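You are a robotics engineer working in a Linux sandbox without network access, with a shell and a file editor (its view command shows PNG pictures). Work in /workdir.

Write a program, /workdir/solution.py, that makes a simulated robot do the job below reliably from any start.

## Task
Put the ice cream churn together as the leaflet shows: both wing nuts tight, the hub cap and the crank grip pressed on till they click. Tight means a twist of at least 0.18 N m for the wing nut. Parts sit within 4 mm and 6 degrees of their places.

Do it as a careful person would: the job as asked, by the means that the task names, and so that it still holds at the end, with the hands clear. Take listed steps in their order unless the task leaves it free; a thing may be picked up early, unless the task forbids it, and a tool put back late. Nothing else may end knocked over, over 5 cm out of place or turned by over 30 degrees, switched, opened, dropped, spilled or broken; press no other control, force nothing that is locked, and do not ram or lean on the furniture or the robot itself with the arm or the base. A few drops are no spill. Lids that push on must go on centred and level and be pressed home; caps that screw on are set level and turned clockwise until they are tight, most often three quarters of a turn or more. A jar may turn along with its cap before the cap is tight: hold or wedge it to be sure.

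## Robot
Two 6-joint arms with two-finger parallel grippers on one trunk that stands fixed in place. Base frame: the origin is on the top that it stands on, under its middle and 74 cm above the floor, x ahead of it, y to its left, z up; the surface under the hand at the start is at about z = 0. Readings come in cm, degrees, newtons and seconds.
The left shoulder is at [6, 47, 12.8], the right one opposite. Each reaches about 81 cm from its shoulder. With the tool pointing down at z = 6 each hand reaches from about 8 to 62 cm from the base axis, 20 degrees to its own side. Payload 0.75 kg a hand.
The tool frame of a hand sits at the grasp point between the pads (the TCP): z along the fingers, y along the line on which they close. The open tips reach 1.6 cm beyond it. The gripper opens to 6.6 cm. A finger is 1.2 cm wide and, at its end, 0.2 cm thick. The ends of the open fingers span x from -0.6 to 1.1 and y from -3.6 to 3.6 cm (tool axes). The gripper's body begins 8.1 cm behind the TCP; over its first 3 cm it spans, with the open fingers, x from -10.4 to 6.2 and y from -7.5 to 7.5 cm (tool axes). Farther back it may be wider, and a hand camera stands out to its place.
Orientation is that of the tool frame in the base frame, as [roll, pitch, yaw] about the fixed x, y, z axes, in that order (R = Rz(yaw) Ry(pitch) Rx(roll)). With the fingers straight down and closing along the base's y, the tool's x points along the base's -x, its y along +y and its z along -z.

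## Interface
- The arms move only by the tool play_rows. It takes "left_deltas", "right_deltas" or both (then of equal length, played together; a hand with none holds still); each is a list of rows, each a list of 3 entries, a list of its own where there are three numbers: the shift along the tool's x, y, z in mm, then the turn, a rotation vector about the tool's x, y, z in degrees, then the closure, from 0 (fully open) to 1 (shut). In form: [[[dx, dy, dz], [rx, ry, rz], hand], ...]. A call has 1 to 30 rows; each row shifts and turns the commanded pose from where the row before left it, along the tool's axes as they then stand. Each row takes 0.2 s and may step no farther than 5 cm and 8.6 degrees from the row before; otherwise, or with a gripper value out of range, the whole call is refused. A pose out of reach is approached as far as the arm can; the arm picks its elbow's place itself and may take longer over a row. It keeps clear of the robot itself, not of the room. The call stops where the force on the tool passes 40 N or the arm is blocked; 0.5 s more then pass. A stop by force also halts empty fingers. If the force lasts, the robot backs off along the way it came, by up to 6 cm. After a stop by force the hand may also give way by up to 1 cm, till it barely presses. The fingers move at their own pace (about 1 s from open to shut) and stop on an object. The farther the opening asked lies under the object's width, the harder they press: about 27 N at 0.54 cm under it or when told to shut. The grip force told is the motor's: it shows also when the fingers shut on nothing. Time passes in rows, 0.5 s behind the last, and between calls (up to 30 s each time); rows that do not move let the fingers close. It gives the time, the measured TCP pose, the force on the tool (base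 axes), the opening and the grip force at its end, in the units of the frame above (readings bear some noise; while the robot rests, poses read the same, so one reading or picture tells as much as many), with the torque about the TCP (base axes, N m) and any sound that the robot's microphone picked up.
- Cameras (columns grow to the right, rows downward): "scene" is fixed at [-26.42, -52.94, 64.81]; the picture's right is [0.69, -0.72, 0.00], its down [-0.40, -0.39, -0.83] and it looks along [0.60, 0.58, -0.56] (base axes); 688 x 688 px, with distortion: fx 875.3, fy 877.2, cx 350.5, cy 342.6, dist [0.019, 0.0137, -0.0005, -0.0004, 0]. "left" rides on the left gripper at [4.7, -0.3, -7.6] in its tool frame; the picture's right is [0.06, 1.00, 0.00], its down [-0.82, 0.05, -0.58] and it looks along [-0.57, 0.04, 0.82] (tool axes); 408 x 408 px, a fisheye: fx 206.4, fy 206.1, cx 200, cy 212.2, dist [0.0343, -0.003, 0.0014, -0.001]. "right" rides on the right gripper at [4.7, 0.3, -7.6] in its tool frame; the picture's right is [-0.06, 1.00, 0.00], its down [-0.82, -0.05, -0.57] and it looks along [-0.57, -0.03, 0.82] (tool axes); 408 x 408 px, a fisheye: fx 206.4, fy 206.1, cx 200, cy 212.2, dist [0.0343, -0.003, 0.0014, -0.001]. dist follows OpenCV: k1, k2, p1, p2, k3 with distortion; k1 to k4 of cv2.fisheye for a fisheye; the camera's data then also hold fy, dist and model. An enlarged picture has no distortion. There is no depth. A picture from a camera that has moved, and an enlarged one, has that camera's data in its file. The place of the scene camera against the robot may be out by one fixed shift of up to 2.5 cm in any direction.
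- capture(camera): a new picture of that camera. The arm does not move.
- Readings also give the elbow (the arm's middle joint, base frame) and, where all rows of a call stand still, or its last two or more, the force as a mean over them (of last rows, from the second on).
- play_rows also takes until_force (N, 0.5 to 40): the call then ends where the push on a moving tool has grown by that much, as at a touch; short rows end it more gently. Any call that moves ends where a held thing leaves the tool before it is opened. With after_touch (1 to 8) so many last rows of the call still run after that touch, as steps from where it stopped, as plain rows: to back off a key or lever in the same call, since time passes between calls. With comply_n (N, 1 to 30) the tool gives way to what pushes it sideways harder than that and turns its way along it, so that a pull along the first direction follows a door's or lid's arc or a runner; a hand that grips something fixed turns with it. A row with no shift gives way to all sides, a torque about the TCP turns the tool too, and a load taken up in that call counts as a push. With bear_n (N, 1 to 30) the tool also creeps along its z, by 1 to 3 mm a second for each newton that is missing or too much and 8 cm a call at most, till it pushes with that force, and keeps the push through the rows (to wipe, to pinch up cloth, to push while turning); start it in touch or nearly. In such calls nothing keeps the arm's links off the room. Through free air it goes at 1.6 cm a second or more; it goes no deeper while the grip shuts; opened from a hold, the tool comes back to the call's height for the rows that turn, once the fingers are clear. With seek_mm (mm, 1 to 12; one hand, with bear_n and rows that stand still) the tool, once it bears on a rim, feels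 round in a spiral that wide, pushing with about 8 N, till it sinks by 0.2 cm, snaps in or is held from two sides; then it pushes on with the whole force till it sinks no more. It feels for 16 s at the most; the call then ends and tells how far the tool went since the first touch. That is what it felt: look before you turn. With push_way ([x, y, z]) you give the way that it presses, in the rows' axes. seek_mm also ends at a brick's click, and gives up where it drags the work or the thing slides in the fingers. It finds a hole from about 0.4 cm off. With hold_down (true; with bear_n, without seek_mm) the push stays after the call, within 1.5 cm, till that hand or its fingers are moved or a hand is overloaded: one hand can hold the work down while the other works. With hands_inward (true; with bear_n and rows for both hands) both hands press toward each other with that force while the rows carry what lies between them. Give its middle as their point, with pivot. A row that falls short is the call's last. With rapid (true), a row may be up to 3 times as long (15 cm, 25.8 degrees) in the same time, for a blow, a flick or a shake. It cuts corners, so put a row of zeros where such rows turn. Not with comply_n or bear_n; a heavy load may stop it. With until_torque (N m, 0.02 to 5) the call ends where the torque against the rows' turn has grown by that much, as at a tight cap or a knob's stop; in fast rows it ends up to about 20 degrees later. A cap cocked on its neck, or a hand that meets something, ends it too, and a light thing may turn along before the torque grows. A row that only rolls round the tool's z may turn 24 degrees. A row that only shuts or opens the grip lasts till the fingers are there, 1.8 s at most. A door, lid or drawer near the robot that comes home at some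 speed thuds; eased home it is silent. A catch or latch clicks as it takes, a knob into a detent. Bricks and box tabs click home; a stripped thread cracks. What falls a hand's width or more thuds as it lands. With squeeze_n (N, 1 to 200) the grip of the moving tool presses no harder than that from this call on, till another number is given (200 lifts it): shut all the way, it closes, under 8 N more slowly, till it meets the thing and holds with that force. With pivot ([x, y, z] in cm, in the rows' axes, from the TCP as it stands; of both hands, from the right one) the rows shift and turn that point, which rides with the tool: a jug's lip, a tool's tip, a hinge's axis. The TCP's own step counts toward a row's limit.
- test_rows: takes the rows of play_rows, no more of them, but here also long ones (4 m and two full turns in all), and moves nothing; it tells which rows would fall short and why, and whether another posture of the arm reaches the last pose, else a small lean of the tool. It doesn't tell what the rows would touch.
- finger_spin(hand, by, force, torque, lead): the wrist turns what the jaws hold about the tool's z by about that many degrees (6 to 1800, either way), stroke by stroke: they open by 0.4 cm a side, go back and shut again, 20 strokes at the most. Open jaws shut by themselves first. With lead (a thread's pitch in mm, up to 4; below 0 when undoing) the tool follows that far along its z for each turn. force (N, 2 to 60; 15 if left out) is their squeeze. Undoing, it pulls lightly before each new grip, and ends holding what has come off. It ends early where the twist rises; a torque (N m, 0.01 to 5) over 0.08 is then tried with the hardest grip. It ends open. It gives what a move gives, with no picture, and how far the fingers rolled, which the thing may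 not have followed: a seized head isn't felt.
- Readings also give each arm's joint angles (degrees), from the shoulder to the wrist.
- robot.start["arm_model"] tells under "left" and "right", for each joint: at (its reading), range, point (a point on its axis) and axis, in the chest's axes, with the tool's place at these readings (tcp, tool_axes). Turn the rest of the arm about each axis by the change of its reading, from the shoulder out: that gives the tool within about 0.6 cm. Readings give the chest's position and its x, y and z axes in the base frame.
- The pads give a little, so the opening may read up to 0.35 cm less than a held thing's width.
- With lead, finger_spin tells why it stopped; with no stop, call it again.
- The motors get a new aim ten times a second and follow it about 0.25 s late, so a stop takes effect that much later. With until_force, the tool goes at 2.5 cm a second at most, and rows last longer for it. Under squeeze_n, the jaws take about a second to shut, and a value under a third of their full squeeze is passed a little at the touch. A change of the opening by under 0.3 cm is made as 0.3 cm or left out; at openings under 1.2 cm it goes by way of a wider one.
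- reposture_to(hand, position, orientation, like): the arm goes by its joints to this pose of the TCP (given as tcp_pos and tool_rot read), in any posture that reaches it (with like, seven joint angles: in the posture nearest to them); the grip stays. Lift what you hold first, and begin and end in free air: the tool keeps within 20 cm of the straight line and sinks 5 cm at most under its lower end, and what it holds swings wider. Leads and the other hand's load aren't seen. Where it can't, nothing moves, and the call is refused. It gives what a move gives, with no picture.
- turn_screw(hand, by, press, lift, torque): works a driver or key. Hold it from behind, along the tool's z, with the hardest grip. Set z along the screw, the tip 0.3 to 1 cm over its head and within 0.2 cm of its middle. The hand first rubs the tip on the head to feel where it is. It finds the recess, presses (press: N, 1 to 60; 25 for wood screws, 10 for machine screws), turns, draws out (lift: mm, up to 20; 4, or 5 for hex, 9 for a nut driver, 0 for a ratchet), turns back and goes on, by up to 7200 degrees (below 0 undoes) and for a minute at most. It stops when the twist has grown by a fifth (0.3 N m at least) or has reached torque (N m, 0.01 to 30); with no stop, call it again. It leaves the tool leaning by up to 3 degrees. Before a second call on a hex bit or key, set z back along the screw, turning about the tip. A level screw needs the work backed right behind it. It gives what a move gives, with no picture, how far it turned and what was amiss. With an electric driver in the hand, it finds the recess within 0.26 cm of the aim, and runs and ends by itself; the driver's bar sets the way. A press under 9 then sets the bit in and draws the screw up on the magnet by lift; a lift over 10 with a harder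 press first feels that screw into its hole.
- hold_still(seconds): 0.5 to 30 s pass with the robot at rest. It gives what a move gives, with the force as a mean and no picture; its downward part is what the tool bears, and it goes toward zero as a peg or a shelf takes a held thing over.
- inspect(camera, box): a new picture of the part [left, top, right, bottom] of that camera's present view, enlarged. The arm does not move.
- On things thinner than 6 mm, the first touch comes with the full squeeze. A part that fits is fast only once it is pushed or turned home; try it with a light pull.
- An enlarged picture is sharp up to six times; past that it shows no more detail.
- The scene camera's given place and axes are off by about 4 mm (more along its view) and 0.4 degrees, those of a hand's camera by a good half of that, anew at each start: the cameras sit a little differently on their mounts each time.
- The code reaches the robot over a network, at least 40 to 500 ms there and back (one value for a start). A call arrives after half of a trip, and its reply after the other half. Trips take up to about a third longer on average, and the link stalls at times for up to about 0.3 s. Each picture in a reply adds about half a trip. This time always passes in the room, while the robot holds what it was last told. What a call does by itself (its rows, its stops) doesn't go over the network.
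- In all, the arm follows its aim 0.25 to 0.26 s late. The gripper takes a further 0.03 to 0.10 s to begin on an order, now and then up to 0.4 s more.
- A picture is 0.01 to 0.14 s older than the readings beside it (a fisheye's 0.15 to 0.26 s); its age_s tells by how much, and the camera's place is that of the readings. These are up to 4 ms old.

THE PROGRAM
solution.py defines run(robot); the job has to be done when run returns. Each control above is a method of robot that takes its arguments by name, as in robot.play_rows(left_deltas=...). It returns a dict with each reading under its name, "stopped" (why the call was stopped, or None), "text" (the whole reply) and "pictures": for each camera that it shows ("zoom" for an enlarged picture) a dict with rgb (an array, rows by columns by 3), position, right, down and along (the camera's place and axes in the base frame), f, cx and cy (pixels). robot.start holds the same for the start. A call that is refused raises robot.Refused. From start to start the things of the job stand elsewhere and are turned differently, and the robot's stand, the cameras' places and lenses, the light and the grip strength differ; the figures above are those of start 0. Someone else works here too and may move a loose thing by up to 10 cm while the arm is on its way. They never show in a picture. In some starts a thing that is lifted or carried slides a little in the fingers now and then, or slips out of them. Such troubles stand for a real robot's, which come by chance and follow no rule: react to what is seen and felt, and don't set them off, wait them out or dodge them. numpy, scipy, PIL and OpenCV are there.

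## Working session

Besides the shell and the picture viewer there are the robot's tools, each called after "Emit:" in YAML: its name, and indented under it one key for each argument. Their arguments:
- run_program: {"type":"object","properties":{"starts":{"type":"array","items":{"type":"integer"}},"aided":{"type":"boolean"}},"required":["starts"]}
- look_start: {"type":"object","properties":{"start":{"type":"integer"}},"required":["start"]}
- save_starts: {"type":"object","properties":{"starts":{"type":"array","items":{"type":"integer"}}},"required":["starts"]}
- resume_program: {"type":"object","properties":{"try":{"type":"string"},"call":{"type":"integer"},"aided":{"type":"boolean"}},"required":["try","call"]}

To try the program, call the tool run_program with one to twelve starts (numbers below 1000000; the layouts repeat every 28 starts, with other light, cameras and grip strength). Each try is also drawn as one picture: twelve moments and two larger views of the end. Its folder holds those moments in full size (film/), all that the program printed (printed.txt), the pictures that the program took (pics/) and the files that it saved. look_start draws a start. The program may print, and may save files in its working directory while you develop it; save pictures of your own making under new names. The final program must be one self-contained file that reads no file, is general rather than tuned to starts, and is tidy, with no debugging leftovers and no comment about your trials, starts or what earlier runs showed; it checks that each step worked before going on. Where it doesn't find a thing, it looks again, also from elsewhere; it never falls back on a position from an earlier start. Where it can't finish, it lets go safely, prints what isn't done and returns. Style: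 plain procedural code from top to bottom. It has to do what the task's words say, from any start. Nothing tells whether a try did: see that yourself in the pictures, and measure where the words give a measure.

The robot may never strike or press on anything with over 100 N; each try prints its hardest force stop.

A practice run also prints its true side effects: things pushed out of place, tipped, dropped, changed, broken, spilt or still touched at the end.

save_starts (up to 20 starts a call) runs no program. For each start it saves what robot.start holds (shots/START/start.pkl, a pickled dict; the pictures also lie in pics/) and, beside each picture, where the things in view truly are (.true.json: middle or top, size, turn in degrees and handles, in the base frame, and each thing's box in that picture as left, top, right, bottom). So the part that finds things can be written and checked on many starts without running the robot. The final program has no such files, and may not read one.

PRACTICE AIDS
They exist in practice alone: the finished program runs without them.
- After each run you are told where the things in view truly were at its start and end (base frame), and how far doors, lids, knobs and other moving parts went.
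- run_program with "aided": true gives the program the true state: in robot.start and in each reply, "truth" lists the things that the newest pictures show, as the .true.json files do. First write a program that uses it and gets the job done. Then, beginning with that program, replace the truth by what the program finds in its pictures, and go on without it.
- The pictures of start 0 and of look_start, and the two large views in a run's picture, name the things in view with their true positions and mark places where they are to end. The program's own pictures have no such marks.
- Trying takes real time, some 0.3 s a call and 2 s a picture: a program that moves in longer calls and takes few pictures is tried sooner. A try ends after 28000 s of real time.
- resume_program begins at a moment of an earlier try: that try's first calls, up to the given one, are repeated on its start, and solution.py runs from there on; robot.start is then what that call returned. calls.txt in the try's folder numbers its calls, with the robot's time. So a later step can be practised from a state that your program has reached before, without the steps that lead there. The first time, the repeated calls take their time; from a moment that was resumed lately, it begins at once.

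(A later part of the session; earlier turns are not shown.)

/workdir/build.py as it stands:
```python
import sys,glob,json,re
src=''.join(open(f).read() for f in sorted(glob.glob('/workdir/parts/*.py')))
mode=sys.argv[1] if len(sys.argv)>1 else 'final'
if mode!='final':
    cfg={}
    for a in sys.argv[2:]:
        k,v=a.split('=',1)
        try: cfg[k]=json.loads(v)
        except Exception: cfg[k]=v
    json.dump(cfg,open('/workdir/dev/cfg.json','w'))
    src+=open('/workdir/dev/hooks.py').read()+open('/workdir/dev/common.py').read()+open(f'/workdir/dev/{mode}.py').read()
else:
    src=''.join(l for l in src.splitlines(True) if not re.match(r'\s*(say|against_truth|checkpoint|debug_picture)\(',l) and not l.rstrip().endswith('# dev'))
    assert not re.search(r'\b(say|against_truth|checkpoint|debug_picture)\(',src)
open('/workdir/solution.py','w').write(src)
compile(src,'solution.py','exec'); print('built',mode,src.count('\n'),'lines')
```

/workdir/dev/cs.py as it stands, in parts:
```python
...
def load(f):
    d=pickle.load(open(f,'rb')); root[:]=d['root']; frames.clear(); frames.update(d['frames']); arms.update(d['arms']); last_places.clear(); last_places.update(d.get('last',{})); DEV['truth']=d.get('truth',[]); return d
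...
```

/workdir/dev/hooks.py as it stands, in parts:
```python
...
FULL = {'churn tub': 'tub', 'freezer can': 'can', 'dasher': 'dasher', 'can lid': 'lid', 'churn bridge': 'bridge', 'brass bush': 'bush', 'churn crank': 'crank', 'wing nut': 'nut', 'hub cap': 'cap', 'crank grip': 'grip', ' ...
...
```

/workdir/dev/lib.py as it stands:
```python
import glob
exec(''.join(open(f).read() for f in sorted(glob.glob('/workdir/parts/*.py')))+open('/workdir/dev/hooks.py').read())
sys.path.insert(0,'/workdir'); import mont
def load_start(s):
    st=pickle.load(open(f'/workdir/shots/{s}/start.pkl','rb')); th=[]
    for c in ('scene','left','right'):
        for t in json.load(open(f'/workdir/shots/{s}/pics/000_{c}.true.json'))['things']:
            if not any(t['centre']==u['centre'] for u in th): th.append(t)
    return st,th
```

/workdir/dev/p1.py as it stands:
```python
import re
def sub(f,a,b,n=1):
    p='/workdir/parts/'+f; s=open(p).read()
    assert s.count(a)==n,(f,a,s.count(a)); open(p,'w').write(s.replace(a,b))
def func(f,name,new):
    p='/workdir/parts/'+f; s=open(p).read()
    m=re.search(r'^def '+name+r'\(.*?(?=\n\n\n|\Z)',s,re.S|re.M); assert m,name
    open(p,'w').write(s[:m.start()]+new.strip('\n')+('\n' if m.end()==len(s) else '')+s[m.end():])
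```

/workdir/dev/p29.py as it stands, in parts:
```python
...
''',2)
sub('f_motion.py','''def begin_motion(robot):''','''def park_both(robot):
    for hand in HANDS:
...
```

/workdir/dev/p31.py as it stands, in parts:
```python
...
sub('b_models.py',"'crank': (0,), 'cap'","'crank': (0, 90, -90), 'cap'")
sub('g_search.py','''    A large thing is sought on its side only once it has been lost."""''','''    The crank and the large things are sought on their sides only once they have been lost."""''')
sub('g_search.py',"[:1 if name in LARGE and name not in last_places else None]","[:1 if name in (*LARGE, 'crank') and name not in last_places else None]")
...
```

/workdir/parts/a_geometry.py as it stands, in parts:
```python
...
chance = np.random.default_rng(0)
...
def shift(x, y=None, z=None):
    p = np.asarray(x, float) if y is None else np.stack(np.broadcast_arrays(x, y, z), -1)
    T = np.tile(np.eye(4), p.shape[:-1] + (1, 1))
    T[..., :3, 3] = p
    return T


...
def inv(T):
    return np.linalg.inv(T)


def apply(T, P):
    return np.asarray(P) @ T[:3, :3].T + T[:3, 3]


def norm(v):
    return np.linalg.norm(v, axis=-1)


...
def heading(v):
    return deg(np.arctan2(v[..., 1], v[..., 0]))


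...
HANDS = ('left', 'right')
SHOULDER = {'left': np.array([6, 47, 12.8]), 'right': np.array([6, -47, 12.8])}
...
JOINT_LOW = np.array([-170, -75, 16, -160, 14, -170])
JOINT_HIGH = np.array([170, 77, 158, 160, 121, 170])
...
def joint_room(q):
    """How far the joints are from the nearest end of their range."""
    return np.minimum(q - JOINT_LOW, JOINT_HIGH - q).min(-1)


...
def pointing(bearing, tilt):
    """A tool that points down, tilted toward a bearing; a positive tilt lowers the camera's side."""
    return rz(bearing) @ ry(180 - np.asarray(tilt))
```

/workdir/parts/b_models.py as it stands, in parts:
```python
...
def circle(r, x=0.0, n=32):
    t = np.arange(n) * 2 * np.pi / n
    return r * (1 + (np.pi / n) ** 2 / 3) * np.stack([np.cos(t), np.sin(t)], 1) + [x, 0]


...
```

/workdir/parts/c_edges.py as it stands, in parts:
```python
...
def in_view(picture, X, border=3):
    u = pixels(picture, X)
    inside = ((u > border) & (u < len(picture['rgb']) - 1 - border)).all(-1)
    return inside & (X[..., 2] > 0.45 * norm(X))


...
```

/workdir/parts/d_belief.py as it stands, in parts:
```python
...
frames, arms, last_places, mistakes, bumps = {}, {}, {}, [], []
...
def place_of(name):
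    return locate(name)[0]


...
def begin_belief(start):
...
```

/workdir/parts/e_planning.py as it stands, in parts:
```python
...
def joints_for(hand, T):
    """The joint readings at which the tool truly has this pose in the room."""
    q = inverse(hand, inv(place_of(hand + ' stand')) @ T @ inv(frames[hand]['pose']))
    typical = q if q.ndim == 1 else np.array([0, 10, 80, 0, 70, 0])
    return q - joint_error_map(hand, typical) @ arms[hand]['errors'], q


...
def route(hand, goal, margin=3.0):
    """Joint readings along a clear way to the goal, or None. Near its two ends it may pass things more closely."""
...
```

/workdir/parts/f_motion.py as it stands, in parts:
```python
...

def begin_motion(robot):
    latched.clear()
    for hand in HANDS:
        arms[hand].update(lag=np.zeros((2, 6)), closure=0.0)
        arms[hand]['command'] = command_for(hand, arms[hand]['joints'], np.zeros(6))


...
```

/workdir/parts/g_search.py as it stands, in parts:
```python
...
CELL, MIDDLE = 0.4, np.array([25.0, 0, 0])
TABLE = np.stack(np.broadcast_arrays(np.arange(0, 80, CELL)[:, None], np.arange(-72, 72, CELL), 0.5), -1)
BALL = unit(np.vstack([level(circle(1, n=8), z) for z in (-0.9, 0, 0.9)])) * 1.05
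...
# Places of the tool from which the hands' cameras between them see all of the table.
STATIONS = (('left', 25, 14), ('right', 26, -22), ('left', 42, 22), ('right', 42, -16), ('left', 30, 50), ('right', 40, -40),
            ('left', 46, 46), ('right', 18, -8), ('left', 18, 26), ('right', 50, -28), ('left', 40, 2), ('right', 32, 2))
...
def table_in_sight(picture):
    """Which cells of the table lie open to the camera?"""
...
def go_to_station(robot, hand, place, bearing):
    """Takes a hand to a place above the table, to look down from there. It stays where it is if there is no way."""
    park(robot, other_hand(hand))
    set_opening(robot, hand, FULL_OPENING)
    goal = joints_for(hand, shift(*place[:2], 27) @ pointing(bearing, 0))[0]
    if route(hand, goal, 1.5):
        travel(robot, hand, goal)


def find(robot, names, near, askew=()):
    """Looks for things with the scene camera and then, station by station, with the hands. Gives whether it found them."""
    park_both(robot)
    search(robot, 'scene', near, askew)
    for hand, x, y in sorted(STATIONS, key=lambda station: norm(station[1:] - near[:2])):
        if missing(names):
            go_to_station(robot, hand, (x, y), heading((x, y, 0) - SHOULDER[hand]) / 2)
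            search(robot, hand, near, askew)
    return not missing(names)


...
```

```bash
cd /workdir && cat dev/hooks.py; cat dev/xs.py | head -60; cat dev/sum.py
```

```text
# ================================================================ DEV HOOKS
import sys, os, json, pickle, time, traceback, glob
np.set_printoptions(precision=2, suppress=True, linewidth=200)
DEV = dict(calls=0, truth={}, n=0, t0=time.time(), sheet=[], time=0)
FULL = {'churn tub': 'tub', 'freezer can': 'can', 'dasher': 'dasher', 'can lid': 'lid', 'churn bridge': 'bridge', 'brass bush': 'bush', 'churn crank': 'crank', 'wing nut': 'nut', 'hub cap': 'cap', 'crank grip': 'grip', 'dasher block': 'block', 'ice cream churn leaflet': 'leaflet'}
CENTRE = {'tub': (0, 0, 8.8), 'can': (0, 0, 5.8), 'dasher': (0, 0, 9), 'lid': (0, 0, 1.15), 'bridge': (0, 0, .57), 'bush': (0, 0, 1.05), 'crank': (2.35, 0, 1.4), 'nut': (0, 0, 1.0), 'cap': (0, 0, .85), 'grip': (0, 0, 2.05), 'block': (0, 0, 1.2), 'leaflet': (0, 9.65, 13.3)}
def truth_poses(t):
    k = FULL[t['name']]
    Rs = [rz(t['yaw'])] if t['tilt'] < 20 else [rz(t['yaw'] + a) @ rx(t['tilt']) for a in (0, 90, 180, 270)]
    if k == 'crank': Rs.append(rz(t['yaw'] + 180))
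    return [shift(t['centre']) @ R @ shift(-np.array(CENTRE[k])) for R in Rs]
def draw(pic, names, size=None):
    im = np.clip(255 * (pic['rgb'] / 255.) ** 0.7, 0, 255).astype(np.uint8)
    C = inv(place_of(pic['camera']))
    for k, name in enumerate(names):
        if name not in frames: continue
        T = C @ place_of(name)
        P = outline(pic, shape_of(name), T, *blockers_in(pic['camera'], name), most=600)[0]
        for x, y in np.round(pixels(pic, apply(T, P))).astype(int):
            im[y, x] = [(0, 255, 0), (0, 255, 255), (255, 255, 0), (255, 0, 255)][k % 4]
    return im
def save(name, im): cv2.imwrite(name, im[..., ::-1], [cv2.IMWRITE_JPEG_QUALITY, 93])
def say(*a): print('[%d]' % DEV['calls'], *a)
class Spy:
    def __init__(s, r): s._r = r; s.start = r.start; s.Refused = r.Refused
    def __getattr__(s, n):
        f = getattr(s._r, n)
        def g(**k):
            DEV['calls'] += 1
            r = f(**k)
            DEV['time'] = r.get('time_s', DEV['time'])
            if r.get('truth'): DEV['truth'] = r['truth']
            odd = [l for l in r['text'].split('\n') if not l.startswith(('left_', 'right_', 'time_s', 'chest', 'left joints', 'right joints')) and l.strip()] if n not in ('capture', 'inspect') else []
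            if odd or r.get('stopped'): say(n, 'stopped:', r.get('stopped'), odd, {k: v for k, v in r.items() if 'sound' in k})
            DEV['last'] = r
            return r
        return g
_study = study
def study(picture, names):
    if picture is None: return {}
    before = {n: place_of(n) for n in names if n in frames}
    out = _study(picture, names)
    if CFG.get('sheets', True):
        DEV['n'] += 1; os.makedirs('looks', exist_ok=True)
        save('looks/%03d.jpg' % DEV['n'], draw(picture, [n for n in names if out.get(n) is not None]))
    say('  pic', DEV['n'], picture['camera'], 'f%d' % picture['f'], ' '.join('%s %.2f' % (n, s) for n, s in out.items() if s is not None))
    return out
def debug_picture(pic, name, T):
    im = np.clip(255 * (pic['rgb'] / 255.) ** 0.7, 0, 255).astype(np.uint8)
    if T is not None:
        V = inv(place_of(pic['camera'])) @ T
        for x, y in np.round(pixels(pic, apply(V, outline(pic, shape_of(name), V, most=600)[0]))).astype(int): im[y, x] = (0, 255, 0)
    DEV['n'] += 1; os.makedirs('looks', exist_ok=True); save('looks/%03d.jpg' % DEV['n'], im); say('  pic', DEV['n'])
def against_truth(names, ref=None):
    def err(n):
        c = apply(place_of(n), CENTRE[kind(n)])
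        ts = [t for t in DEV['truth'] if FULL.get(t['name']) == kind(n)]
        if not ts: return None
        t = min(ts, key=lambda t: norm(c - t['centre']))
        return c - t['centre'], t
    e0 = err(ref) if ref else None
    for n in names:
        e = err(n) if n in frames else None
        if e: say('   truth', n, e[1]['centre'], 'yaw', e[1]['yaw'], 'tilt', e[1]['tilt'], '| belief-truth', e[0] - (e0[0] if e0 else 0), 'yaw %.0f tilt %.1f' % (heading(place_of(n)[:3, 0]), lean(place_of(n))))
def checkpoint(label):
    pickle.dump(dict(root=root, frames=frames, arms=arms, calls=DEV['calls'], n=DEV['n']), open('ck_%s.pkl' % label.replace(' ', '_'), 'wb'))
    say('== checkpoint', label, 'sim %.0f s, real %.0f s' % (DEV['time'], time.time() - DEV['t0']))
def restore(path):
    d = pickle.load(open(path, 'rb')); root[:] = d['root']; frames.clear(); frames.update(d['frames']); arms.update(d['arms']); DEV['calls'] = d['calls']; latched.update(CFG.get('latched', []))
CFG = json.load(open('/workdir/dev/cfg.json'))
def main(robot):
    data=[]
    def keep(pic,tag):
        if pic is None: return
        data.append(dict(tag=tag,pic={k:v for k,v in pic.items() if isinstance(k,str) and k!='smooth'},root=root.astype(np.float32),frames={k:{a:b for a,b in v.items() if a!='lens'} for k,v in frames.items()},arms={h:{a:b for a,b in v.items() if a!='lens'} for h,v in arms.items()},truth=DEV['truth']))
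    aided_find(robot)
    keep(shoot(robot,'scene'),'scene')
    done=set()
    for hand,stations in (('left',((36,50),(44,20),(22,16))),('right',((36,-42),(44,-14),(22,-16)))):
        for x,y in stations:
            T=shift(x,y,27)@pointing(heading(np.array([x,y,0])-SHOULDER[hand])/2,0)
            travel(robot,hand,joints_for(hand,T)[0])
            pic=shoot(robot,hand); study(pic,['tub','block']); keep(pic,'whole')
            for n in PARTS:
                if n not in done and norm((middle_of(n)-place_of(hand+' camera')[:3,3]-(4,0,0))[:2])<21:
                    z=shoot(robot,hand,middle_of(n)+np.random.normal(0,.7,3),max(5,1.3*MESHES[kind(n)]['radius'])); keep(z,n); done.add(n)
        park(robot,hand)
    pickle.dump(data,open('data.pkl','wb'))
import sys,glob,re
for d in sorted(glob.glob('/workdir/runs/'+sys.argv[1]+'_*'),key=lambda d:int(d.split('start')[-1])):
    L=open(d+'/log.txt').read().split('\n'); print('==',d.split('/')[-1],'layout',int(d.split('start')[-1])%28)
    last=''
    for l in L:
        m=re.match(r'\[(\d+)\]',l)
        if m: last=m.group(1)
        if l.startswith('Setback') or 'Error' in l or 'followed' in l or 'tub anew' in l or 'tub pushed' in l: print('  ',last,l[:130])
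    print('   sounds',[(re.match(r'\[(\d+)',l).group(1),re.search(r'heard: ([a-z, ]*)',l).group(1)) for l in L if 'heard:' in l])
    print('   plans',[l.split('plan ')[1].split(' [')[0].replace(' None','!').replace('tilt ','') for l in L if '] plan ' in l])
    print('   trim',[l.split()[-1][:5] for l in L if '] trim' in l], [l.split('|')[0].split('truth')[1] for l in L if 'truth grip' in l][-1:])
```

```bash
cd /workdir && cat > dev/t16.py <<'E'
exec(open('/workdir/dev/lib.py').read())
TABLE = np.stack(np.broadcast_arrays(np.arange(-4, 80, CELL)[:, None], np.arange(-72, 96, CELL), 0.5), -1)
st,th=load_start(3); begin_belief(st)
for h in HANDS: arms[h]['joints']=np.array([83 if h=='left' else -83,-15,100,0,88,0.])
def cover(hand,x,y,b=None):
    keep=arms[hand]['joints']
    b=heading((x,y,0)-SHOULDER[hand])/2 if b is None else b
    T=shift(x,y,27)@pointing(b,0); q=joints_for(hand,T)[0]
    if joint_room(q)<3: return None
    arms[hand]['joints']=q
    pic=dict(arms[hand]['lens'],camera=hand+' camera'); X=apply(inv(place_of(hand+' camera')),TABLE)
    c=table_in_sight(pic)&(X[...,2]>0.6*norm(X))&(norm(X)<46)&in_view(pic,X,14)
    c=cv2.erode(c.astype(np.uint8),np.ones((7,7)))>0
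    arms[hand]['joints']=keep
    return c
def show(stations):
    n=sum(cover(*s).astype(int) for s in stations)
    im=np.array([(0,0,160),(0,160,220),(0,200,0),(0,120,0)],np.uint8)[np.minimum(n,3)]
    for L in json.load(open('/workdir/dev/layouts.json')).values():
        for t in L:
            if t['name'] in FULL:
                c=((np.array(t['centre'])-TABLE[0,0])[:2]/CELL).astype(int); cv2.circle(im,(int(c[1]),int(c[0])),1,(255,255,255),-1)
    return cv2.resize(im[::-1,::-1],None,fx=2,fy=2,interpolation=cv2.INTER_NEAREST)
if __name__=='__main__':
    new=STATIONS+(('right',18,-27),('right',28,-52),('left',26,68),('left',10,24),('right',10,-22),('left',42,68))
    for s in new: print(s, cover(*s) is not None)
    cv2.imwrite('/workdir/pics/a.png',np.vstack([show(STATIONS),show([s for s in new if cover(*s) is not None])]))
E
python dev/t16.py; grep -n "" runs/053_start152/calls.txt | head -0; cat runs/053_start152/printed.txt | head
```

```text
('left', 25, 14) True
('right', 26, -22) True
('left', 42, 22) True
('right', 42, -16) True
('left', 30, 50) True
('right', 40, -40) True
('left', 46, 46) True
('right', 18, -8) True
('left', 18, 26) True
('right', 50, -28) True
('left', 40, 2) False
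('right', 32, 2) False
('right', 18, -27) True
('right', 28, -52) True
('left', 26, 68) True
('left', 10, 24) True
('right', 10, -22) True
('left', 42, 68) True
Setback with the can: stopped in row 7 (left hand): the held thing left the tool; the commanded pose is now the measured one.
Setback with the first nut: stopped in row 2 (right hand): the held thing left the tool; the commanded pose is now the measured one.
Setback with the second nut: stopped in row 1 (right hand): the force on the tool passed its limit at 59 N (the readings are from after the stop); the commanded pose is now the measured one.
Setback with the second nut: the second nut is not as it was.
Setback with the second nut: the second nut has slid in the fingers.
Setback with the second nut: stopped in row 9 (right hand): the held thing left the tool; the commanded pose is now the measured one.
Setback with the second nut: stopped in row 12 (right hand): the held thing left the tool; the commanded pose is now the measured one.
The churn is together.Traceback (most recent call last):
  File "/workdir/dev/t16.py", line 27, in <module>
    cv2.imwrite('/workdir/pics/a.png',np.vstack([show(STATIONS),show([s for s in new if cover(*s) is not None])]))
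                                                 ~~~~^^^^^^^^^^
  File "/workdir/dev/t16.py", line 17, in show
    n=sum(cover(*s).astype(int) for s in stations)
  File "/workdir/dev/t16.py", line 17, in <genexpr>
    n=sum(cover(*s).astype(int) for s in stations)
          ^^^^^^^^^^^^^^^^
AttributeError: 'NoneType' object has no attribute 'astype'
```

View /workdir/pics/a.png

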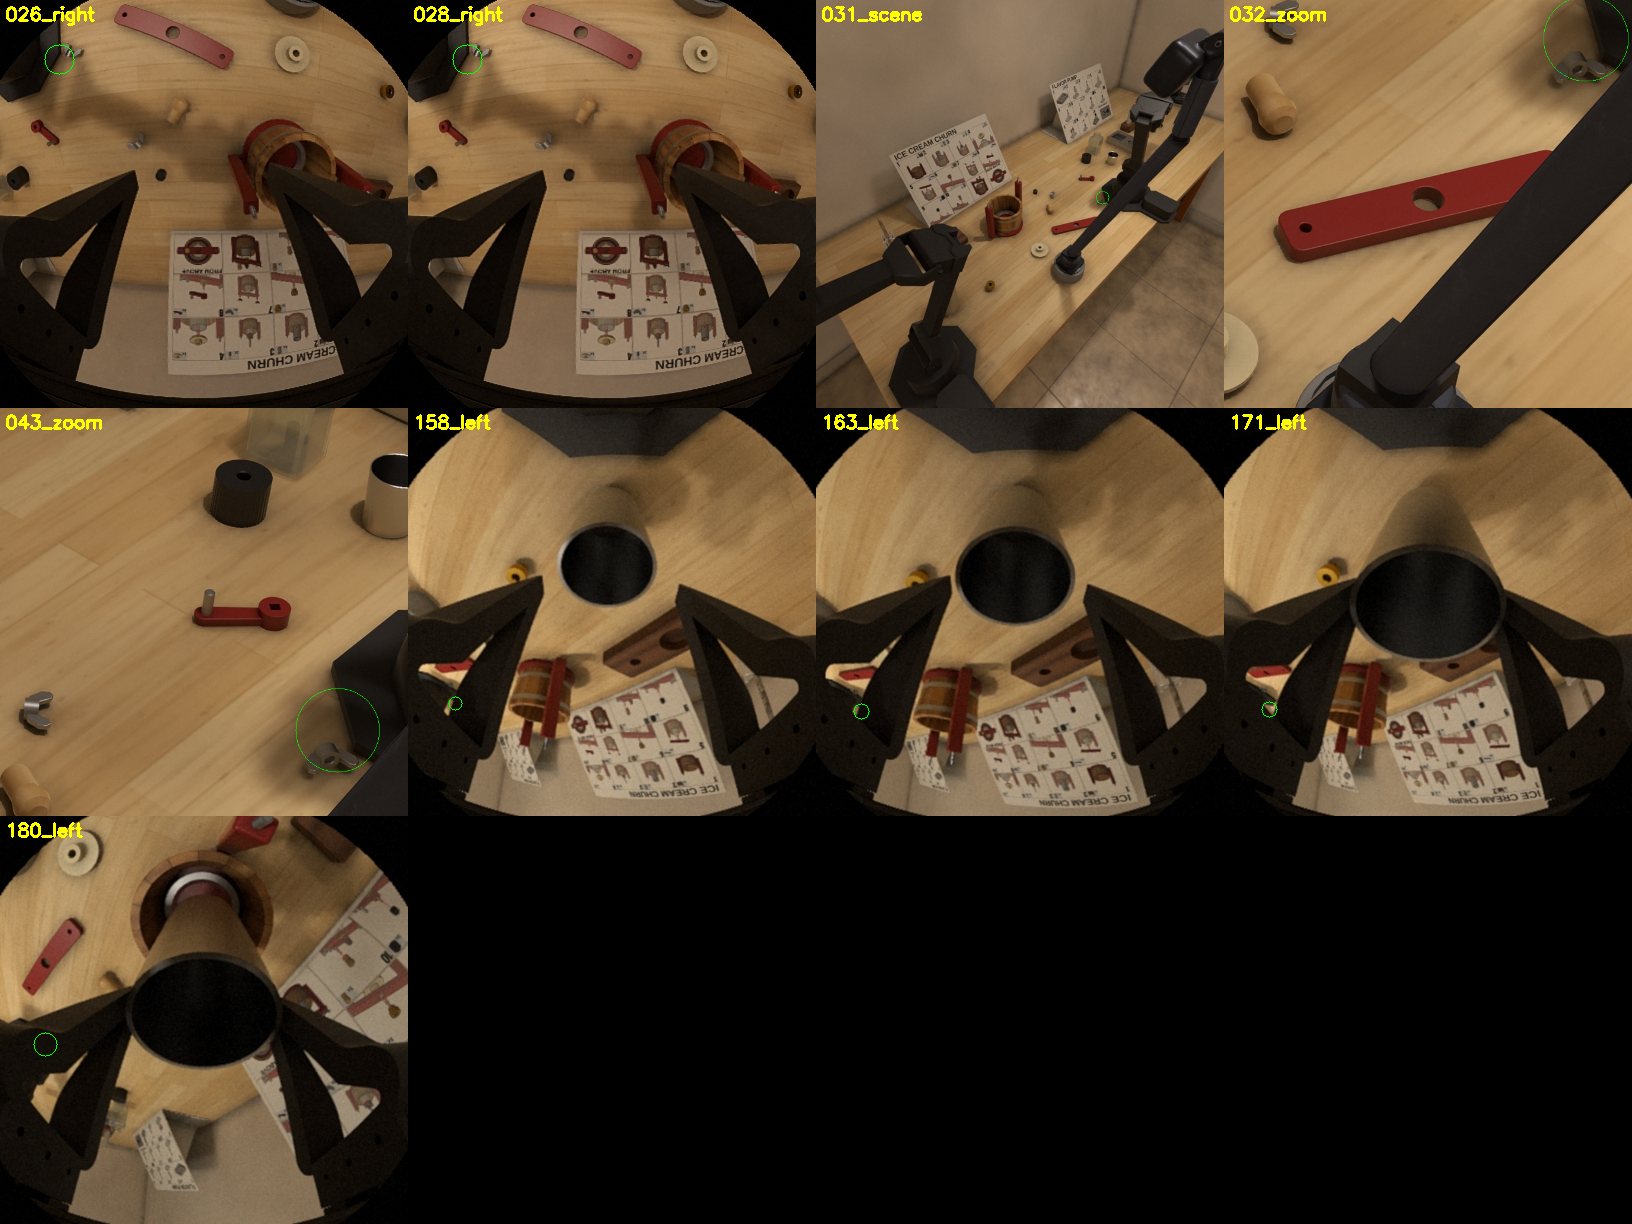

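```bash
cd /workdir && cat > dev/t17.py <<'E'
__name__='x'
exec(open('/workdir/dev/t16.py').read())
cands={}
for h in HANDS:
    for x in range(10,52,4):
        for y in range(-58,76,4):
            if 17<norm((x,y,0)-SHOULDER[h]*(1,1,0))<50 and norm(np.array([x,y]))>20:
                c=cover(h,x,y)
                if c is not None and joint_room(joints_for(h,shift(x,y,27)@pointing(heading((x,y,0)-SHOULDER[h])/2,0))[0])>8: cands[h,x,y]=c
want=(TABLE[...,0]<58)&(TABLE[...,0]>1)&(TABLE[...,1]>-62)&(TABLE[...,1]<85)
n=np.zeros(want.shape,int); chosen=[]
W=np.array([1,0.15,0.02,0])
for k in range(16):
    s=max(cands,key=lambda s:(W[np.minimum(n,3)]*want*cands[s]).sum()); chosen.append(s); n+=cands[s]
for it in range(3):
    for k in range(16):
        n-=cands[chosen[k]]
        chosen[k]=max(cands,key=lambda s:(W[np.minimum(n,3)]*want*cands[s]).sum()); n+=cands[chosen[k]]
print(sorted(chosen)); print([(n[want]==k).mean() for k in range(4)])
cv2.imwrite('/workdir/pics/a.png',np.vstack([show([s for s in STATIONS if cover(*s) is not None]),show(chosen)]))
E
time python dev/t17.py
```

```text
[('left', 10, 70), ('left', 14, 30), ('left', 18, 22), ('left', 22, 66), ('left', 26, 14), ('left', 38, 70), ('left', 42, 18), ('left', 50, 34), ('left', 50, 58), ('right', 14, -26), ('right', 18, -34), ('right', 22, -54), ('right', 34, -22), ('right', 34, -10), ('right', 50, -50), ('right', 50, -34)]
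[np.float64(0.10516114320462147), np.float64(0.10137959866220736), np.float64(0.42197476436606873), np.float64(0.29176801459410157)]
real	0m21.609s
user	0m20.797s
sys	0m1.080s
```

View /workdir/pics/a.png

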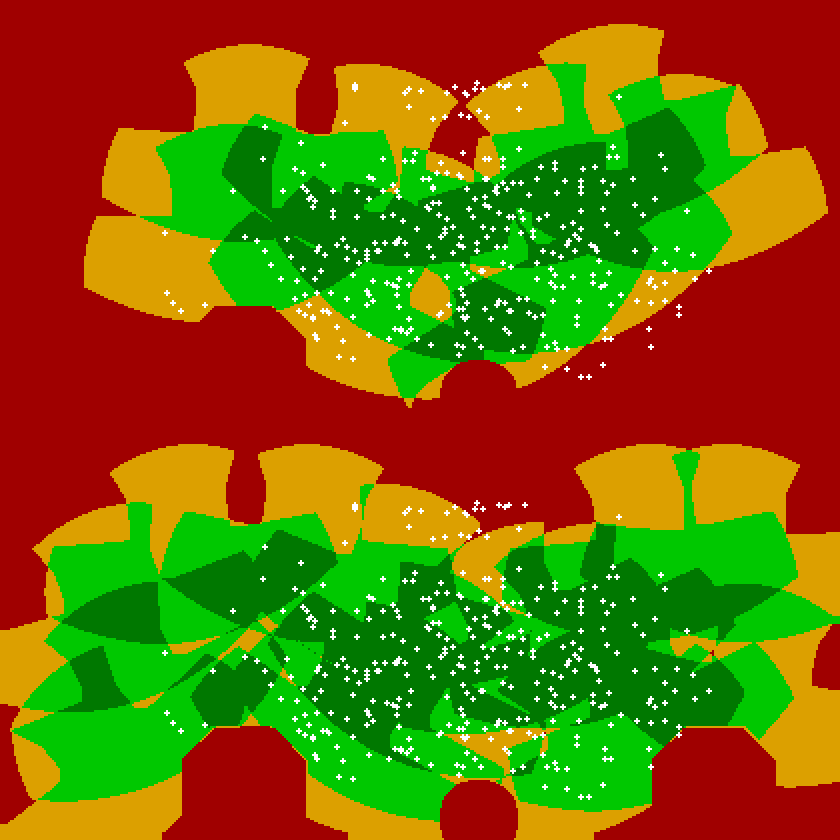

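```bash
cd /workdir/dev && cp -r ../parts ../parts_bak_053 && cat > p32.py <<'E'
from p1 import *
sub('g_search.py',"np.arange(-72, 72, CELL)","np.arange(-72, 96, CELL)")
s=open('/workdir/parts/g_search.py').read()
a=s.index("STATIONS = ("); b=s.index("\n\n",a)
s=s[:a]+"""STATIONS = (*[('left', x, y) for x, y in ((26, 14), (41, 18), (18, 22), (14, 30), (45, 36), (30, 50), (45, 56), (22, 66), (38, 70), (10, 70))],
            *[('right', x, y) for x, y in ((18, -8), (33, -11), (41, -17), (30, -24), (14, -26), (18, -34), (45, -30), (44, -46), (22, -54))])"""+s[b:]
open('/workdir/parts/g_search.py','w').write(s)
sub('g_search.py',"    if route(hand, goal, 1.5):","    if joint_room(goal) > -4 and route(hand, goal, 1.5):")
sub('g_search.py',"go_to_station(robot, hand, (x, y), heading((x, y, 0) - SHOULDER[hand]) / 2)","go_to_station(robot, hand, (x, y) + chance.uniform(-2, 2, 2), heading((x, y, 0) - SHOULDER[hand]) / 2 + chance.uniform(-10, 10))")
sub('g_search.py','''"""Looks for things with the scene camera and then, station by station, with the hands. Gives whether it found them."""''','''"""Looks for things with the scene camera and then, station by station, with the hands, never twice from quite the same place.
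    Gives whether it found them."""''')
sub('f_motion.py',"def begin_motion(robot):","def begin_motion():")
E
python p32.py; cd ..; grep -n "begin_motion" -r parts dev/*.py | cut -c1-140; grep -n "def gauge_arm" -A9 parts/g_search.py; cat dev/common.py
```

```text
parts/f_motion.py:170:def begin_motion():
parts/i_job.py:174:    begin_motion(robot)
dev/p29.py:35:sub('f_motion.py','''def begin_motion(robot):''','''def park_both(robot):
dev/p29.py:40:def begin_motion(robot):''')
dev/p32.py:12:sub('f_motion.py',"def begin_motion(robot):","def begin_motion():")
dev/xl.py:4:    begin_belief(robot.start); begin_motion(robot); survey(robot); rng=np.random.default_rng(0)
276:def gauge_arm(robot, hand):
277-    """Learns an arm's errors from two looks at the tub, before it comes close to anything."""
278-    way = (place_of('tub')[:3, 3] - SHOULDER[hand]) * (1, 1, 0)
279-    for swing in (0, 60):
280-        go_to_station(robot, hand, SHOULDER[hand] + unit(way) * min(norm(way) - 2 - swing / 15, 38), heading(way) - swing * np.sign(way[1]))
281-        study(shoot(robot, hand), ['tub'])
282-        study(shoot(robot, hand), landmarks())
283-
284-
285-def survey(robot):
def aided_find(robot):
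    for h in HANDS:
        study(dict(robot.start['pictures'][h], camera=h + ' camera'), [h + ' fingers'])
    for h in HANDS:
        C = shift(SHOULDER[h] * (1, 1, 0)) @ rz(83 if h == 'left' else -83)
    th = list(robot.start['truth'])
    for t in json.load(open('/workdir/dev/layouts.json'))[str(int(os.getcwd().split('start')[-1].split('_')[0]) % 28)]:
        if not any(t['name'] == u['name'] and norm(np.array(t['centre']) - u['centre']) < 3 for u in th): th.append(t)
    nuts = ['first nut', 'second nut']; cand = {}
    for t in th:
        if t['name'] in FULL:
            k = FULL[t['name']]; n = nuts.pop(0) if k == 'nut' else k
            cand[n] = truth_poses(t); rest(n, cand[n][0], 0.3, 1)
    pics = [dict(robot.start['pictures']['scene'], camera='scene')] + [dict(robot.start['pictures'][h], camera=h + ' camera') for h in HANDS]
    for p in pics: study(p, ['tub', 'block'])
    for h in HANDS: park(robot, h)
    study(shoot(robot, 'scene'), ['tub', 'block', 'bridge'])
    for n, Ts in cand.items():
        if len(Ts) > 1:
            pic = shoot(robot, 'scene', middle_of(n), 5); sc = []
            for T in Ts:
                frames[n]['pose'] = T; sc.append((measure(pic, n, 2) or 0) if pic else 0)
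                if pic:
                    V = inv(place_of('scene')) @ T; P, D = outline(pic, shape_of(n), V); A = spread(V, 0.15, 2)
                    sc[-1] = fine_fit(pic, shape_of(n), V, A, (), *rough_fit(pic, V, A, P, D))[2] or 0
            say(n, 'hyp', np.array(sc)); rest(n, Ts[int(np.argmax(sc))], 0.15, 2)
rest=assume_resting
real_run=run
def run(robot):
    sys.stdout = open('log.txt', 'w', buffering=1)
    robot = Spy(robot)
    try:
        if CFG.get('resume'):
            restore(CFG['resume'])
        main(robot)
    except Exception:
        traceback.print_exc(file=sys.stdout)
    checkpoint('end'); sys.stdout=sys.__stdout__; print(''.join(l for l in open('log.txt') if not l.startswith('['))[-1500:])
```

```bash
cd /workdir/dev && cat > p33.py <<'E'
from p1 import *
sub('i_job.py',"begin_motion(robot)","begin_motion()")
sub('g_search.py',"    if joint_room(goal) > -4 and route(hand, goal, 1.5):","    if route(hand, goal, 1.5):")
sub('g_search.py',"    goal = joints_for(hand, shift(*place[:2], 27) @ pointing(bearing, 0))[0]","    goal = np.clip(joints_for(hand, shift(*place[:2], 27) @ pointing(bearing, 0))[0], JOINT_LOW, JOINT_HIGH)")
E
python p33.py; cd ..; rm -rf runs/053_start143/pics/[0-9][0-9][0-9][0-9]_*; python build.py xr
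```

```text
built xr 2433 lines
```

Emit:
run_program:
  starts: [143,147,152]

```text
start 143: the program ran to its end; ended at 1545 s after 992 calls; force stops 0; side effects: none; picture: runs/054_start143/film.png
truly, at the start (base frame, cm): churn tub middle [29.8, 0.8, 8.8], turned -81.0 degrees; freezer can middle [17.0, 34.8, 5.8], turned -71.0 degrees; dasher middle [46.2, 37.1, 9.0], turned 122.0 degrees; can lid middle [12.1, 0.9, 1.2], turned 59.0 degrees; churn bridge middle [10.2, -17.4, 0.6], turned -118.0 degrees; brass bush middle [13.2, 22.2, 1.1], turned 5.0 degrees; churn crank middle [24.3, -42.8, 1.4], turned 45.0 degrees; wing nut middle [27.9, -23.9, 0.8], turned -52.0 degrees; wing nut middle [10.6, -34.2, 0.8], turned -123.0 degrees; hub cap middle [34.2, -20.1, 0.9], turned -47.0 degrees; crank grip middle [22.6, -16.6, 1.2], turned -27.0 degrees; dasher block middle [36.8, 24.5, 1.2], turned -90.0 degrees; pump collar middle [32.8, -54.0, 1.7], turned -90.0 degrees; square pump jar middle [34.8, -63.0, 5.3], turned -84.0 degrees; dosing cup middle [23.3, -61.0, 2.6], turned -90.0 degrees
truly, at the end (base frame, cm): churn tub middle [29.8, 0.9, 8.8], turned -81.0 degrees; freezer can middle [29.8, 1.0, 7.6], turned -93.0 degrees; can lid middle [29.9, 0.9, 13.9], turned 141.0 degrees; churn bridge middle [29.9, 0.9, 16.2], turned -81.0 degrees; brass bush middle [29.9, 0.8, 16.8], turned 20.0 degrees; churn crank middle [30.3, -1.5, 19.1], turned -80.0 degrees; wing nut middle [28.5, 9.0, 17.8], turned 133.0 degrees; wing nut middle [31.2, -7.2, 17.8], turned -51.0 degrees; hub cap middle [29.9, 0.8, 20.1], turned -113.0 degrees; crank grip middle [30.7, -4.2, 20.5], turned 86.0 degrees; dosing cup middle [23.3,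 -61.0, 2.6], turned -90.0 degrees; pump stand middle [27.3, -80.0, 1.5], turned -90.0 degrees; square pump jar middle [34.8, -63.0, 5.3], turned -84.0 degrees; pump collar middle [32.8, -54.0, 1.7], turned -90.0 degrees; pump barrel middle [34.8, -94.0, 6.1], turned -90.0 degrees
Setback with the second nut: the hand does not get to the second nut.
The churn is together.

start 147: the program ran to its end; ended at 1386 s after 954 calls; force stops 0; side effects: none; picture: runs/054_start147/film.png
truly, at the start (base frame, cm): churn tub middle [14.2, 15.9, 8.8], turned -65.0 degrees; freezer can middle [19.5, 61.6, 5.8], turned -10.0 degrees; dasher middle [30.5, 32.0, 9.0], turned -43.0 degrees; can lid middle [29.6, 53.3, 1.2], turned 38.0 degrees; churn bridge middle [41.8, -3.1, 0.6], turned 115.0 degrees; brass bush middle [33.2, 62.8, 1.1], turned 179.0 degrees; churn crank middle [40.0, 34.1, 1.4], turned 52.0 degrees; wing nut middle [48.3, 19.3, 0.8], turned -159.0 degrees; wing nut middle [26.8, 41.7, 0.8], turned -93.0 degrees; hub cap middle [22.7, -14.9, 0.9], turned -157.0 degrees; crank grip middle [40.5, 16.0, 1.2], turned -51.0 degrees; dasher block middle [41.8, 49.5, 1.2], turned -90.0 degrees; square pump jar middle [39.8, -38.0, 5.3], turned -84.0 degrees; pump stand middle [32.3, -55.0, 1.5], turned -90.0 degrees; dosing cup middle [28.3, -36.0, 2.6], turned -90.0 degrees; pump barrel middle [39.8, -69.0, 6.1], turned -90.0 degrees
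truly, at the end (base frame, cm): churn tub middle [14.2, 16.0, 8.8], turned -66.0 degrees; freezer can middle [14.1, 16.1, 7.6], turned -135.0 degrees; can lid middle [14.1, 16.0, 14.0], turned -44.0 degrees; churn bridge middle [14.1, 15.9, 16.2], turned 114.0 degrees; brass bush middle [14.1, 16.0, 16.8], turned 82.0 degrees; churn crank middle [14.9, 13.8, 19.1], turned -68.0 degrees; wing nut middle [10.9, 23.5, 17.8], turned 59.0 degrees; wing nut middle [17.5, 8.5, 17.8], turned 174.0 degrees; hub cap middle [14.1, 16.0, 20.1], turned -26.0 degrees; crank grip middle [15.9, 11.2, 20.5], turned 112.0 degrees; pump barrel middle [39.8, -69.0, 6.1], turned -90.0 degrees; pump stand middle [32.3, -55.0, 1.5], turned -90.0 degrees; pump plunger middle [39.8, -78.5, 6.0], turned -90.0 degrees; drying block middle [39.8, -76.0, 1.7], turned -90.0 degrees
Setback with the bridge: the bridge is not as it was.
The churn is together.

start 152: the program ran to its end; ended at 1496 s after 1062 calls; force stops 1, the hardest at 48 N; side effects: none; picture: runs/054_start152/film.png
truly, at the start (base frame, cm): churn tub middle [18.1, -0.9, 8.8], turned -16.0 degrees; freezer can middle [44.1, 10.3, 5.8], turned -179.0 degrees; dasher middle [14.7, 28.7, 9.0], turned -5.0 degrees; can lid middle [31.4, 21.1, 1.2], turned -120.0 degrees; churn bridge middle [35.1, -25.4, 0.6], turned -106.0 degrees; brass bush middle [34.3, 12.6, 1.1], turned 160.0 degrees; churn crank middle [25.5, -25.8, 1.4], turned -52.0 degrees; wing nut middle [14.0, -25.0, 0.8], turned 114.0 degrees; wing nut middle [16.9, -39.9, 0.8], turned 20.0 degrees; hub cap middle [41.1, -9.8, 0.9], turned 173.0 degrees; crank grip middle [43.3, -4.8, 1.2], turned -147.0 degrees; dasher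 block middle [41.8, 24.5, 1.2], turned -90.0 degrees; pump collar middle [37.8, -54.0, 1.7], turned -90.0 degrees; dosing cup middle [28.3, -61.0, 2.6], turned -90.0 degrees
truly, at the end (base frame, cm): churn tub middle [18.2, -1.0, 8.8], turned -19.0 degrees; freezer can middle [18.1, -1.0, 7.6], turned 137.0 degrees; dasher middle [18.1, -1.0, 11.2], turned -20.0 degrees; can lid middle [18.1, -1.0, 14.1], turned -150.0 degrees; churn bridge middle [18.3, -1.1, 16.2], turned -19.0 degrees; brass bush middle [18.3, -1.1, 16.8], turned 136.0 degrees; churn crank middle [20.5, -1.8, 19.1], turned -19.0 degrees; wing nut middle [26.0, -3.7, 17.8], turned 72.0 degrees; wing nut middle [10.4, 1.6, 17.8], turned -17.0 degrees; hub cap middle [18.3, -1.1, 20.2], turned -171.0 degrees; crank grip middle [23.1, -2.7, 20.5], turned 165.0 degrees; dosing cup middle [28.3, -61.0, 2.6], turned -90.0 degrees; pump stand middle [32.3, -80.0, 1.5], turned -90.0 degrees; square pump jar middle [39.8, -63.0, 5.3], turned -84.0 degrees; pump collar middle [37.8, -54.0, 1.7], turned -90.0 degrees; pump barrel middle [39.8, -94.0, 6.1], turned -90.0 degrees
Setback with the second nut: stopped in row 6 (right hand): the force on the tool passed its limit at 48 N (the readings are from after the stop); the commanded pose is now the measured one.
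Setback with the second nut: the second nut is not as it was.
Setback with the crank: the crank is not as it was.
The churn is together.
```

```bash
cd /workdir && grep -n -B22 -A14 "passed its limit at 48" runs/054_start152/log.txt | cut -c1-220 | head -70; grep -n -B12 -A6 "does not get to" runs/054_start143/log.txt | cut -c1-220; cat dev/m.py
```

```text
358-[477]     fork [-0.13  0.05 -0.01] free False begin -74
359-[492]   pic 192 scene f2730 tub 0.73
360-[493]   pic 193 right camera f504 bridge 0.85
361-[493]   pic 194 right camera f504 first nut 0.69
362-[493]   nut z 16.83 coasted 3
363-[495]     fork [ 0.01 -0.05 -0.04] free False begin -75
364-[504]     more 79.75140334690799 0.20011652041812789
365-[505]     more 85.25031437760923 0.2902696683836043
366-[506]     more 86.35469797341969 0.2699890605292312
367-[507]     more 87.55273039836783 0.27001987614468864
368-[508]     more 88.75284141586745 0.32997185478767627
369-[510]   pic 195 scene f2730 tub 0.73
370-[511]   pic 196 right camera f503 bridge 0.77
371-[511]   pic 197 right camera f503 first nut 0.70
372-[511]   nut z 16.81 coasted 7
373-[512] == checkpoint first nut done sim 730 s, real 1029 s
374-[512] plan second nut right tilt 153 (array([36.  ,  4.  ,  0.78]), 90) at [0.05 0.09 0.96] PINCH
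375-[517]   pic 198 right camera f206 second nut 0.81
376-[517]   pic 199 right camera f712 second nut 0.74
377-[517]   pic 200 scene f4043 second nut 0.75
378-[521]   pic 201 right camera f206 second nut 0.81
379-[521]   pic 202 right camera f615 second nut 0.74
380:[527] play_rows stopped: stopped in row 6 (right hand): the force on the tool passed its limit at 48 N (the readings are from after the stop); the commanded pose is now the measured one ['stops so far: 1, the hardest
381:Setback with the second nut: stopped in row 6 (right hand): the force on the tool passed its limit at 48 N (the readings are from after the stop); the commanded pose is now the measured one.
382-[528] play_rows stopped: None ['stops so far: 1, the hardest at 48 N'] {}
383-[528]   opening 1.16
384-[529] play_rows stopped: None ['stops so far: 1, the hardest at 48 N'] {}
385-[532]   pic 203 right camera f206 second nut 0.79
386-[532]   pic 204 right camera f490 second nut 0.76
387-[532]   pic 205 scene f4046 second nut 0.70
388-[533] play_rows stopped: None ['stops so far: 1, the hardest at 48 N'] {}
389-[536]   pic 206 right camera f206 second nut 0.74
390-[536]   pic 207 right camera f490 second nut 0.57
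391-[536]   pic 208 scene f4040 second nut 0.62
392-[537] play_rows stopped: None ['stops so far: 1, the hardest at 48 N'] {}
393-[540]   pic 209 right camera f206 tub 0.59 second nut 0.72
394-[540]   pic 210 right camera f520 second nut 0.54
395-[540]   pic 211 scene f4037 second nut 0.28
425-[575]   pic 232 right camera f725 crank 0.78 second nut 0.67
426-[575]   pic 233 scene f2959 crank 0.77 second nut 0.82
427-[579]   pic 234 right camera f206 crank 0.78 second nut 0.69
428-[579]   pic 235 right camera f604 crank 0.80 second nut 0.68
429-[581] play_rows stopped: None ["right hand out of reach, approached as far as the arm can: row 1 (row 1: the arm would meet the robot's body; short by 0.3 cm and 0.0 degrees)"] {}
430-[582] play_rows stopped: None ["right hand out of reach, approached as far as the arm can: row 1 (row 1: the arm would meet the robot's body; short by 1.2 cm and 1.0 degrees)"] {}
431-[583] play_rows stopped: None ["right hand out of reach, approached as far as the arm can: row 1 (row 1: the arm would meet the robot's body; short by 1.1 cm and 1.0 degrees)"] {}
432-[584] play_rows stopped: None ["right hand out of reach, approached as far as the arm can: row 1 (row 1: the arm would meet the robot's body; short by 1.1 cm and 1.0 degrees)"] {}
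433-[585] play_rows stopped: None ["right hand out of reach, approached as far as the arm can: row 1 (row 1: the arm would meet the robot's body; short by 1.1 cm and 1.0 degrees)"] {}
434-[586] play_rows stopped: None ["right hand out of reach, approached as far as the arm can: row 1 (row 1: the arm would meet the robot's body; short by 1.1 cm and 1.0 degrees)"] {}
435-[587] play_rows stopped: None ["right hand out of reach, approached as far as the arm can: row 1 (row 1: the arm would meet the robot's body; short by 0.9 cm and 0.0 degrees)"] {}
436-[588] play_rows stopped: None ["right hand out of reach, approached as far as the arm can: row 1 (row 1: the arm would meet the robot's body; short by 0.9 cm and 0.0 degrees)"] {}
437:Setback with the second nut: the hand does not get to the second nut.
438-[591] plan second nut right tilt 55 (array([14.  , 10.  ,  0.22]), 16) at [-0.04  0.08  1.01] PINCH
439-[596]   pic 236 right camera f206 crank 0.82 second nut 0.73
440-[596]   pic 237 right camera f715 second nut 0.62
441-[596]   pic 238 scene f2984 crank 0.62
442-[600]   pic 239 right camera f206 crank 0.82 second nut 0.68
443-[600]   pic 240 right camera f604 second nut 0.67
import sys,glob; sys.path.insert(0,'/workdir'); import mont
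run=sorted(glob.glob('/workdir/runs/'+sys.argv[1]+'*'))[-1] if sys.argv[1]!='-' else sorted(glob.glob('/workdir/runs/*'))[-1]
fs=[f'{run}/looks/{int(a):03d}.jpg' for a in sys.argv[4:]]
mont.mont(fs,'/workdir/pics/a.png',int(sys.argv[2]),int(sys.argv[3]))
```

```bash
cd /workdir && sed -n 395,440p runs/054_start152/log.txt | cut -c1-200; sed -n 522,530p runs/054_start152/calls.txt; python dev/m.py 054_start152 4 400 198 199 200 201 202 203 204 205 206 207 208 211
```

```text
[540]   pic 211 scene f4037 second nut 0.28
[541] play_rows stopped: None ['stops so far: 1, the hardest at 48 N'] {}
[542] play_rows stopped: None ['stops so far: 1, the hardest at 48 N'] {}
[542]    sink 0.00 [0.02 0.01 0.1 ] 1.27
[543] play_rows stopped: None ['stops so far: 1, the hardest at 48 N'] {}
[543]    sink -0.25 [0.08 0.03 0.03] 1.62
[544] play_rows stopped: None ['stops so far: 1, the hardest at 48 N'] {}
[544]    sink -0.50 [0.09 0.06 0.16] 11.99
[545] play_rows stopped: None ['stops so far: 1, the hardest at 48 N'] {}
[546] play_rows stopped: None ['stops so far: 1, the hardest at 48 N'] {}
[547] play_rows stopped: None ['stops so far: 1, the hardest at 48 N'] {}
[550]   pic 212 right camera f206 tub 0.69 crank 0.79 second nut 0.48
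[550]   pic 213 right camera f734 second nut 0.29
[550]   pic 214 scene f4037 second nut 0.25
[550] plan second nut right tilt -45 None at [0.   0.14 1.54] 
[551] play_rows stopped: None ['stops so far: 1, the hardest at 48 N'] {}
[552] play_rows stopped: None ['stops so far: 1, the hardest at 48 N'] {}
[555]   pic 215 right camera f206 second nut 0.40
[555]   pic 216 right camera f731 second nut 0.18
[555]   pic 217 scene f4040 second nut 0.31
[556]   pic 218 right camera f206 second nut 0.47
[556]   caught up second nut 0.4749323411000551
[557]   recognise right camera [  8.1  -23.94   0.5 ] second nut 0.71
[557]   pic 219
Setback with the second nut: the second nut is not as it was.
[558] play_rows stopped: None ['stops so far: 1, the hardest at 48 N'] {}
[559] play_rows stopped: None ['stops so far: 1, the hardest at 48 N'] {}
[559] plan second nut right tilt 126 (array([ 38.  , -22.96,   0.78]), 90) at [-0.   -0.16  1.28] 
[560] play_rows stopped: None ['stops so far: 1, the hardest at 48 N'] {}
[561] play_rows stopped: None ['stops so far: 1, the hardest at 48 N'] {}
[562] play_rows stopped: None ['stops so far: 1, the hardest at 48 N'] {}
[565]   pic 220 right camera f206 crank 0.78 second nut 0.66
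[565]   pic 221 right camera f732 second nut 0.68
[565]   pic 222 scene f4035 second nut 0.69
[566] play_rows stopped: None ['stops so far: 1, the hardest at 48 N'] {}
[567] play_rows stopped: None ['stops so far: 1, the hardest at 48 N'] {}
[569]   pic 223 right camera f206 crank 0.79 second nut 0.66
[569]   pic 224 right camera f619 second nut 0.70
[570] play_rows stopped: None ['stops so far: 1, the hardest at 48 N'] {}
[571] play_rows stopped: None ['stops so far: 1, the hardest at 48 N'] {}
[572] play_rows stopped: None ['stops so far: 1, the hardest at 48 N'] {}
[572]    sink -0.05 [-0.1   0.03 -0.01] 1.82
[573] play_rows stopped: None ['stops so far: 1, the hardest at 48 N'] {}
[573]    sink -0.30 [-0.09  0.07  0.21] 15.56
[574] play_rows stopped: None ['stops so far: 1, the hardest at 48 N'] {}
[575] play_rows stopped: None ['stops so far: 1, the hardest at 48 N'] {}
522 747.5 s play_rows
523 748.9 s play_rows
524 750.1 s play_rows
525 751.3 s play_rows
526 752.5 s play_rows
527 754.1 s play_rows
528 754.9 s play_rows
529 756.7 s play_rows
530 756.8 s capture
```

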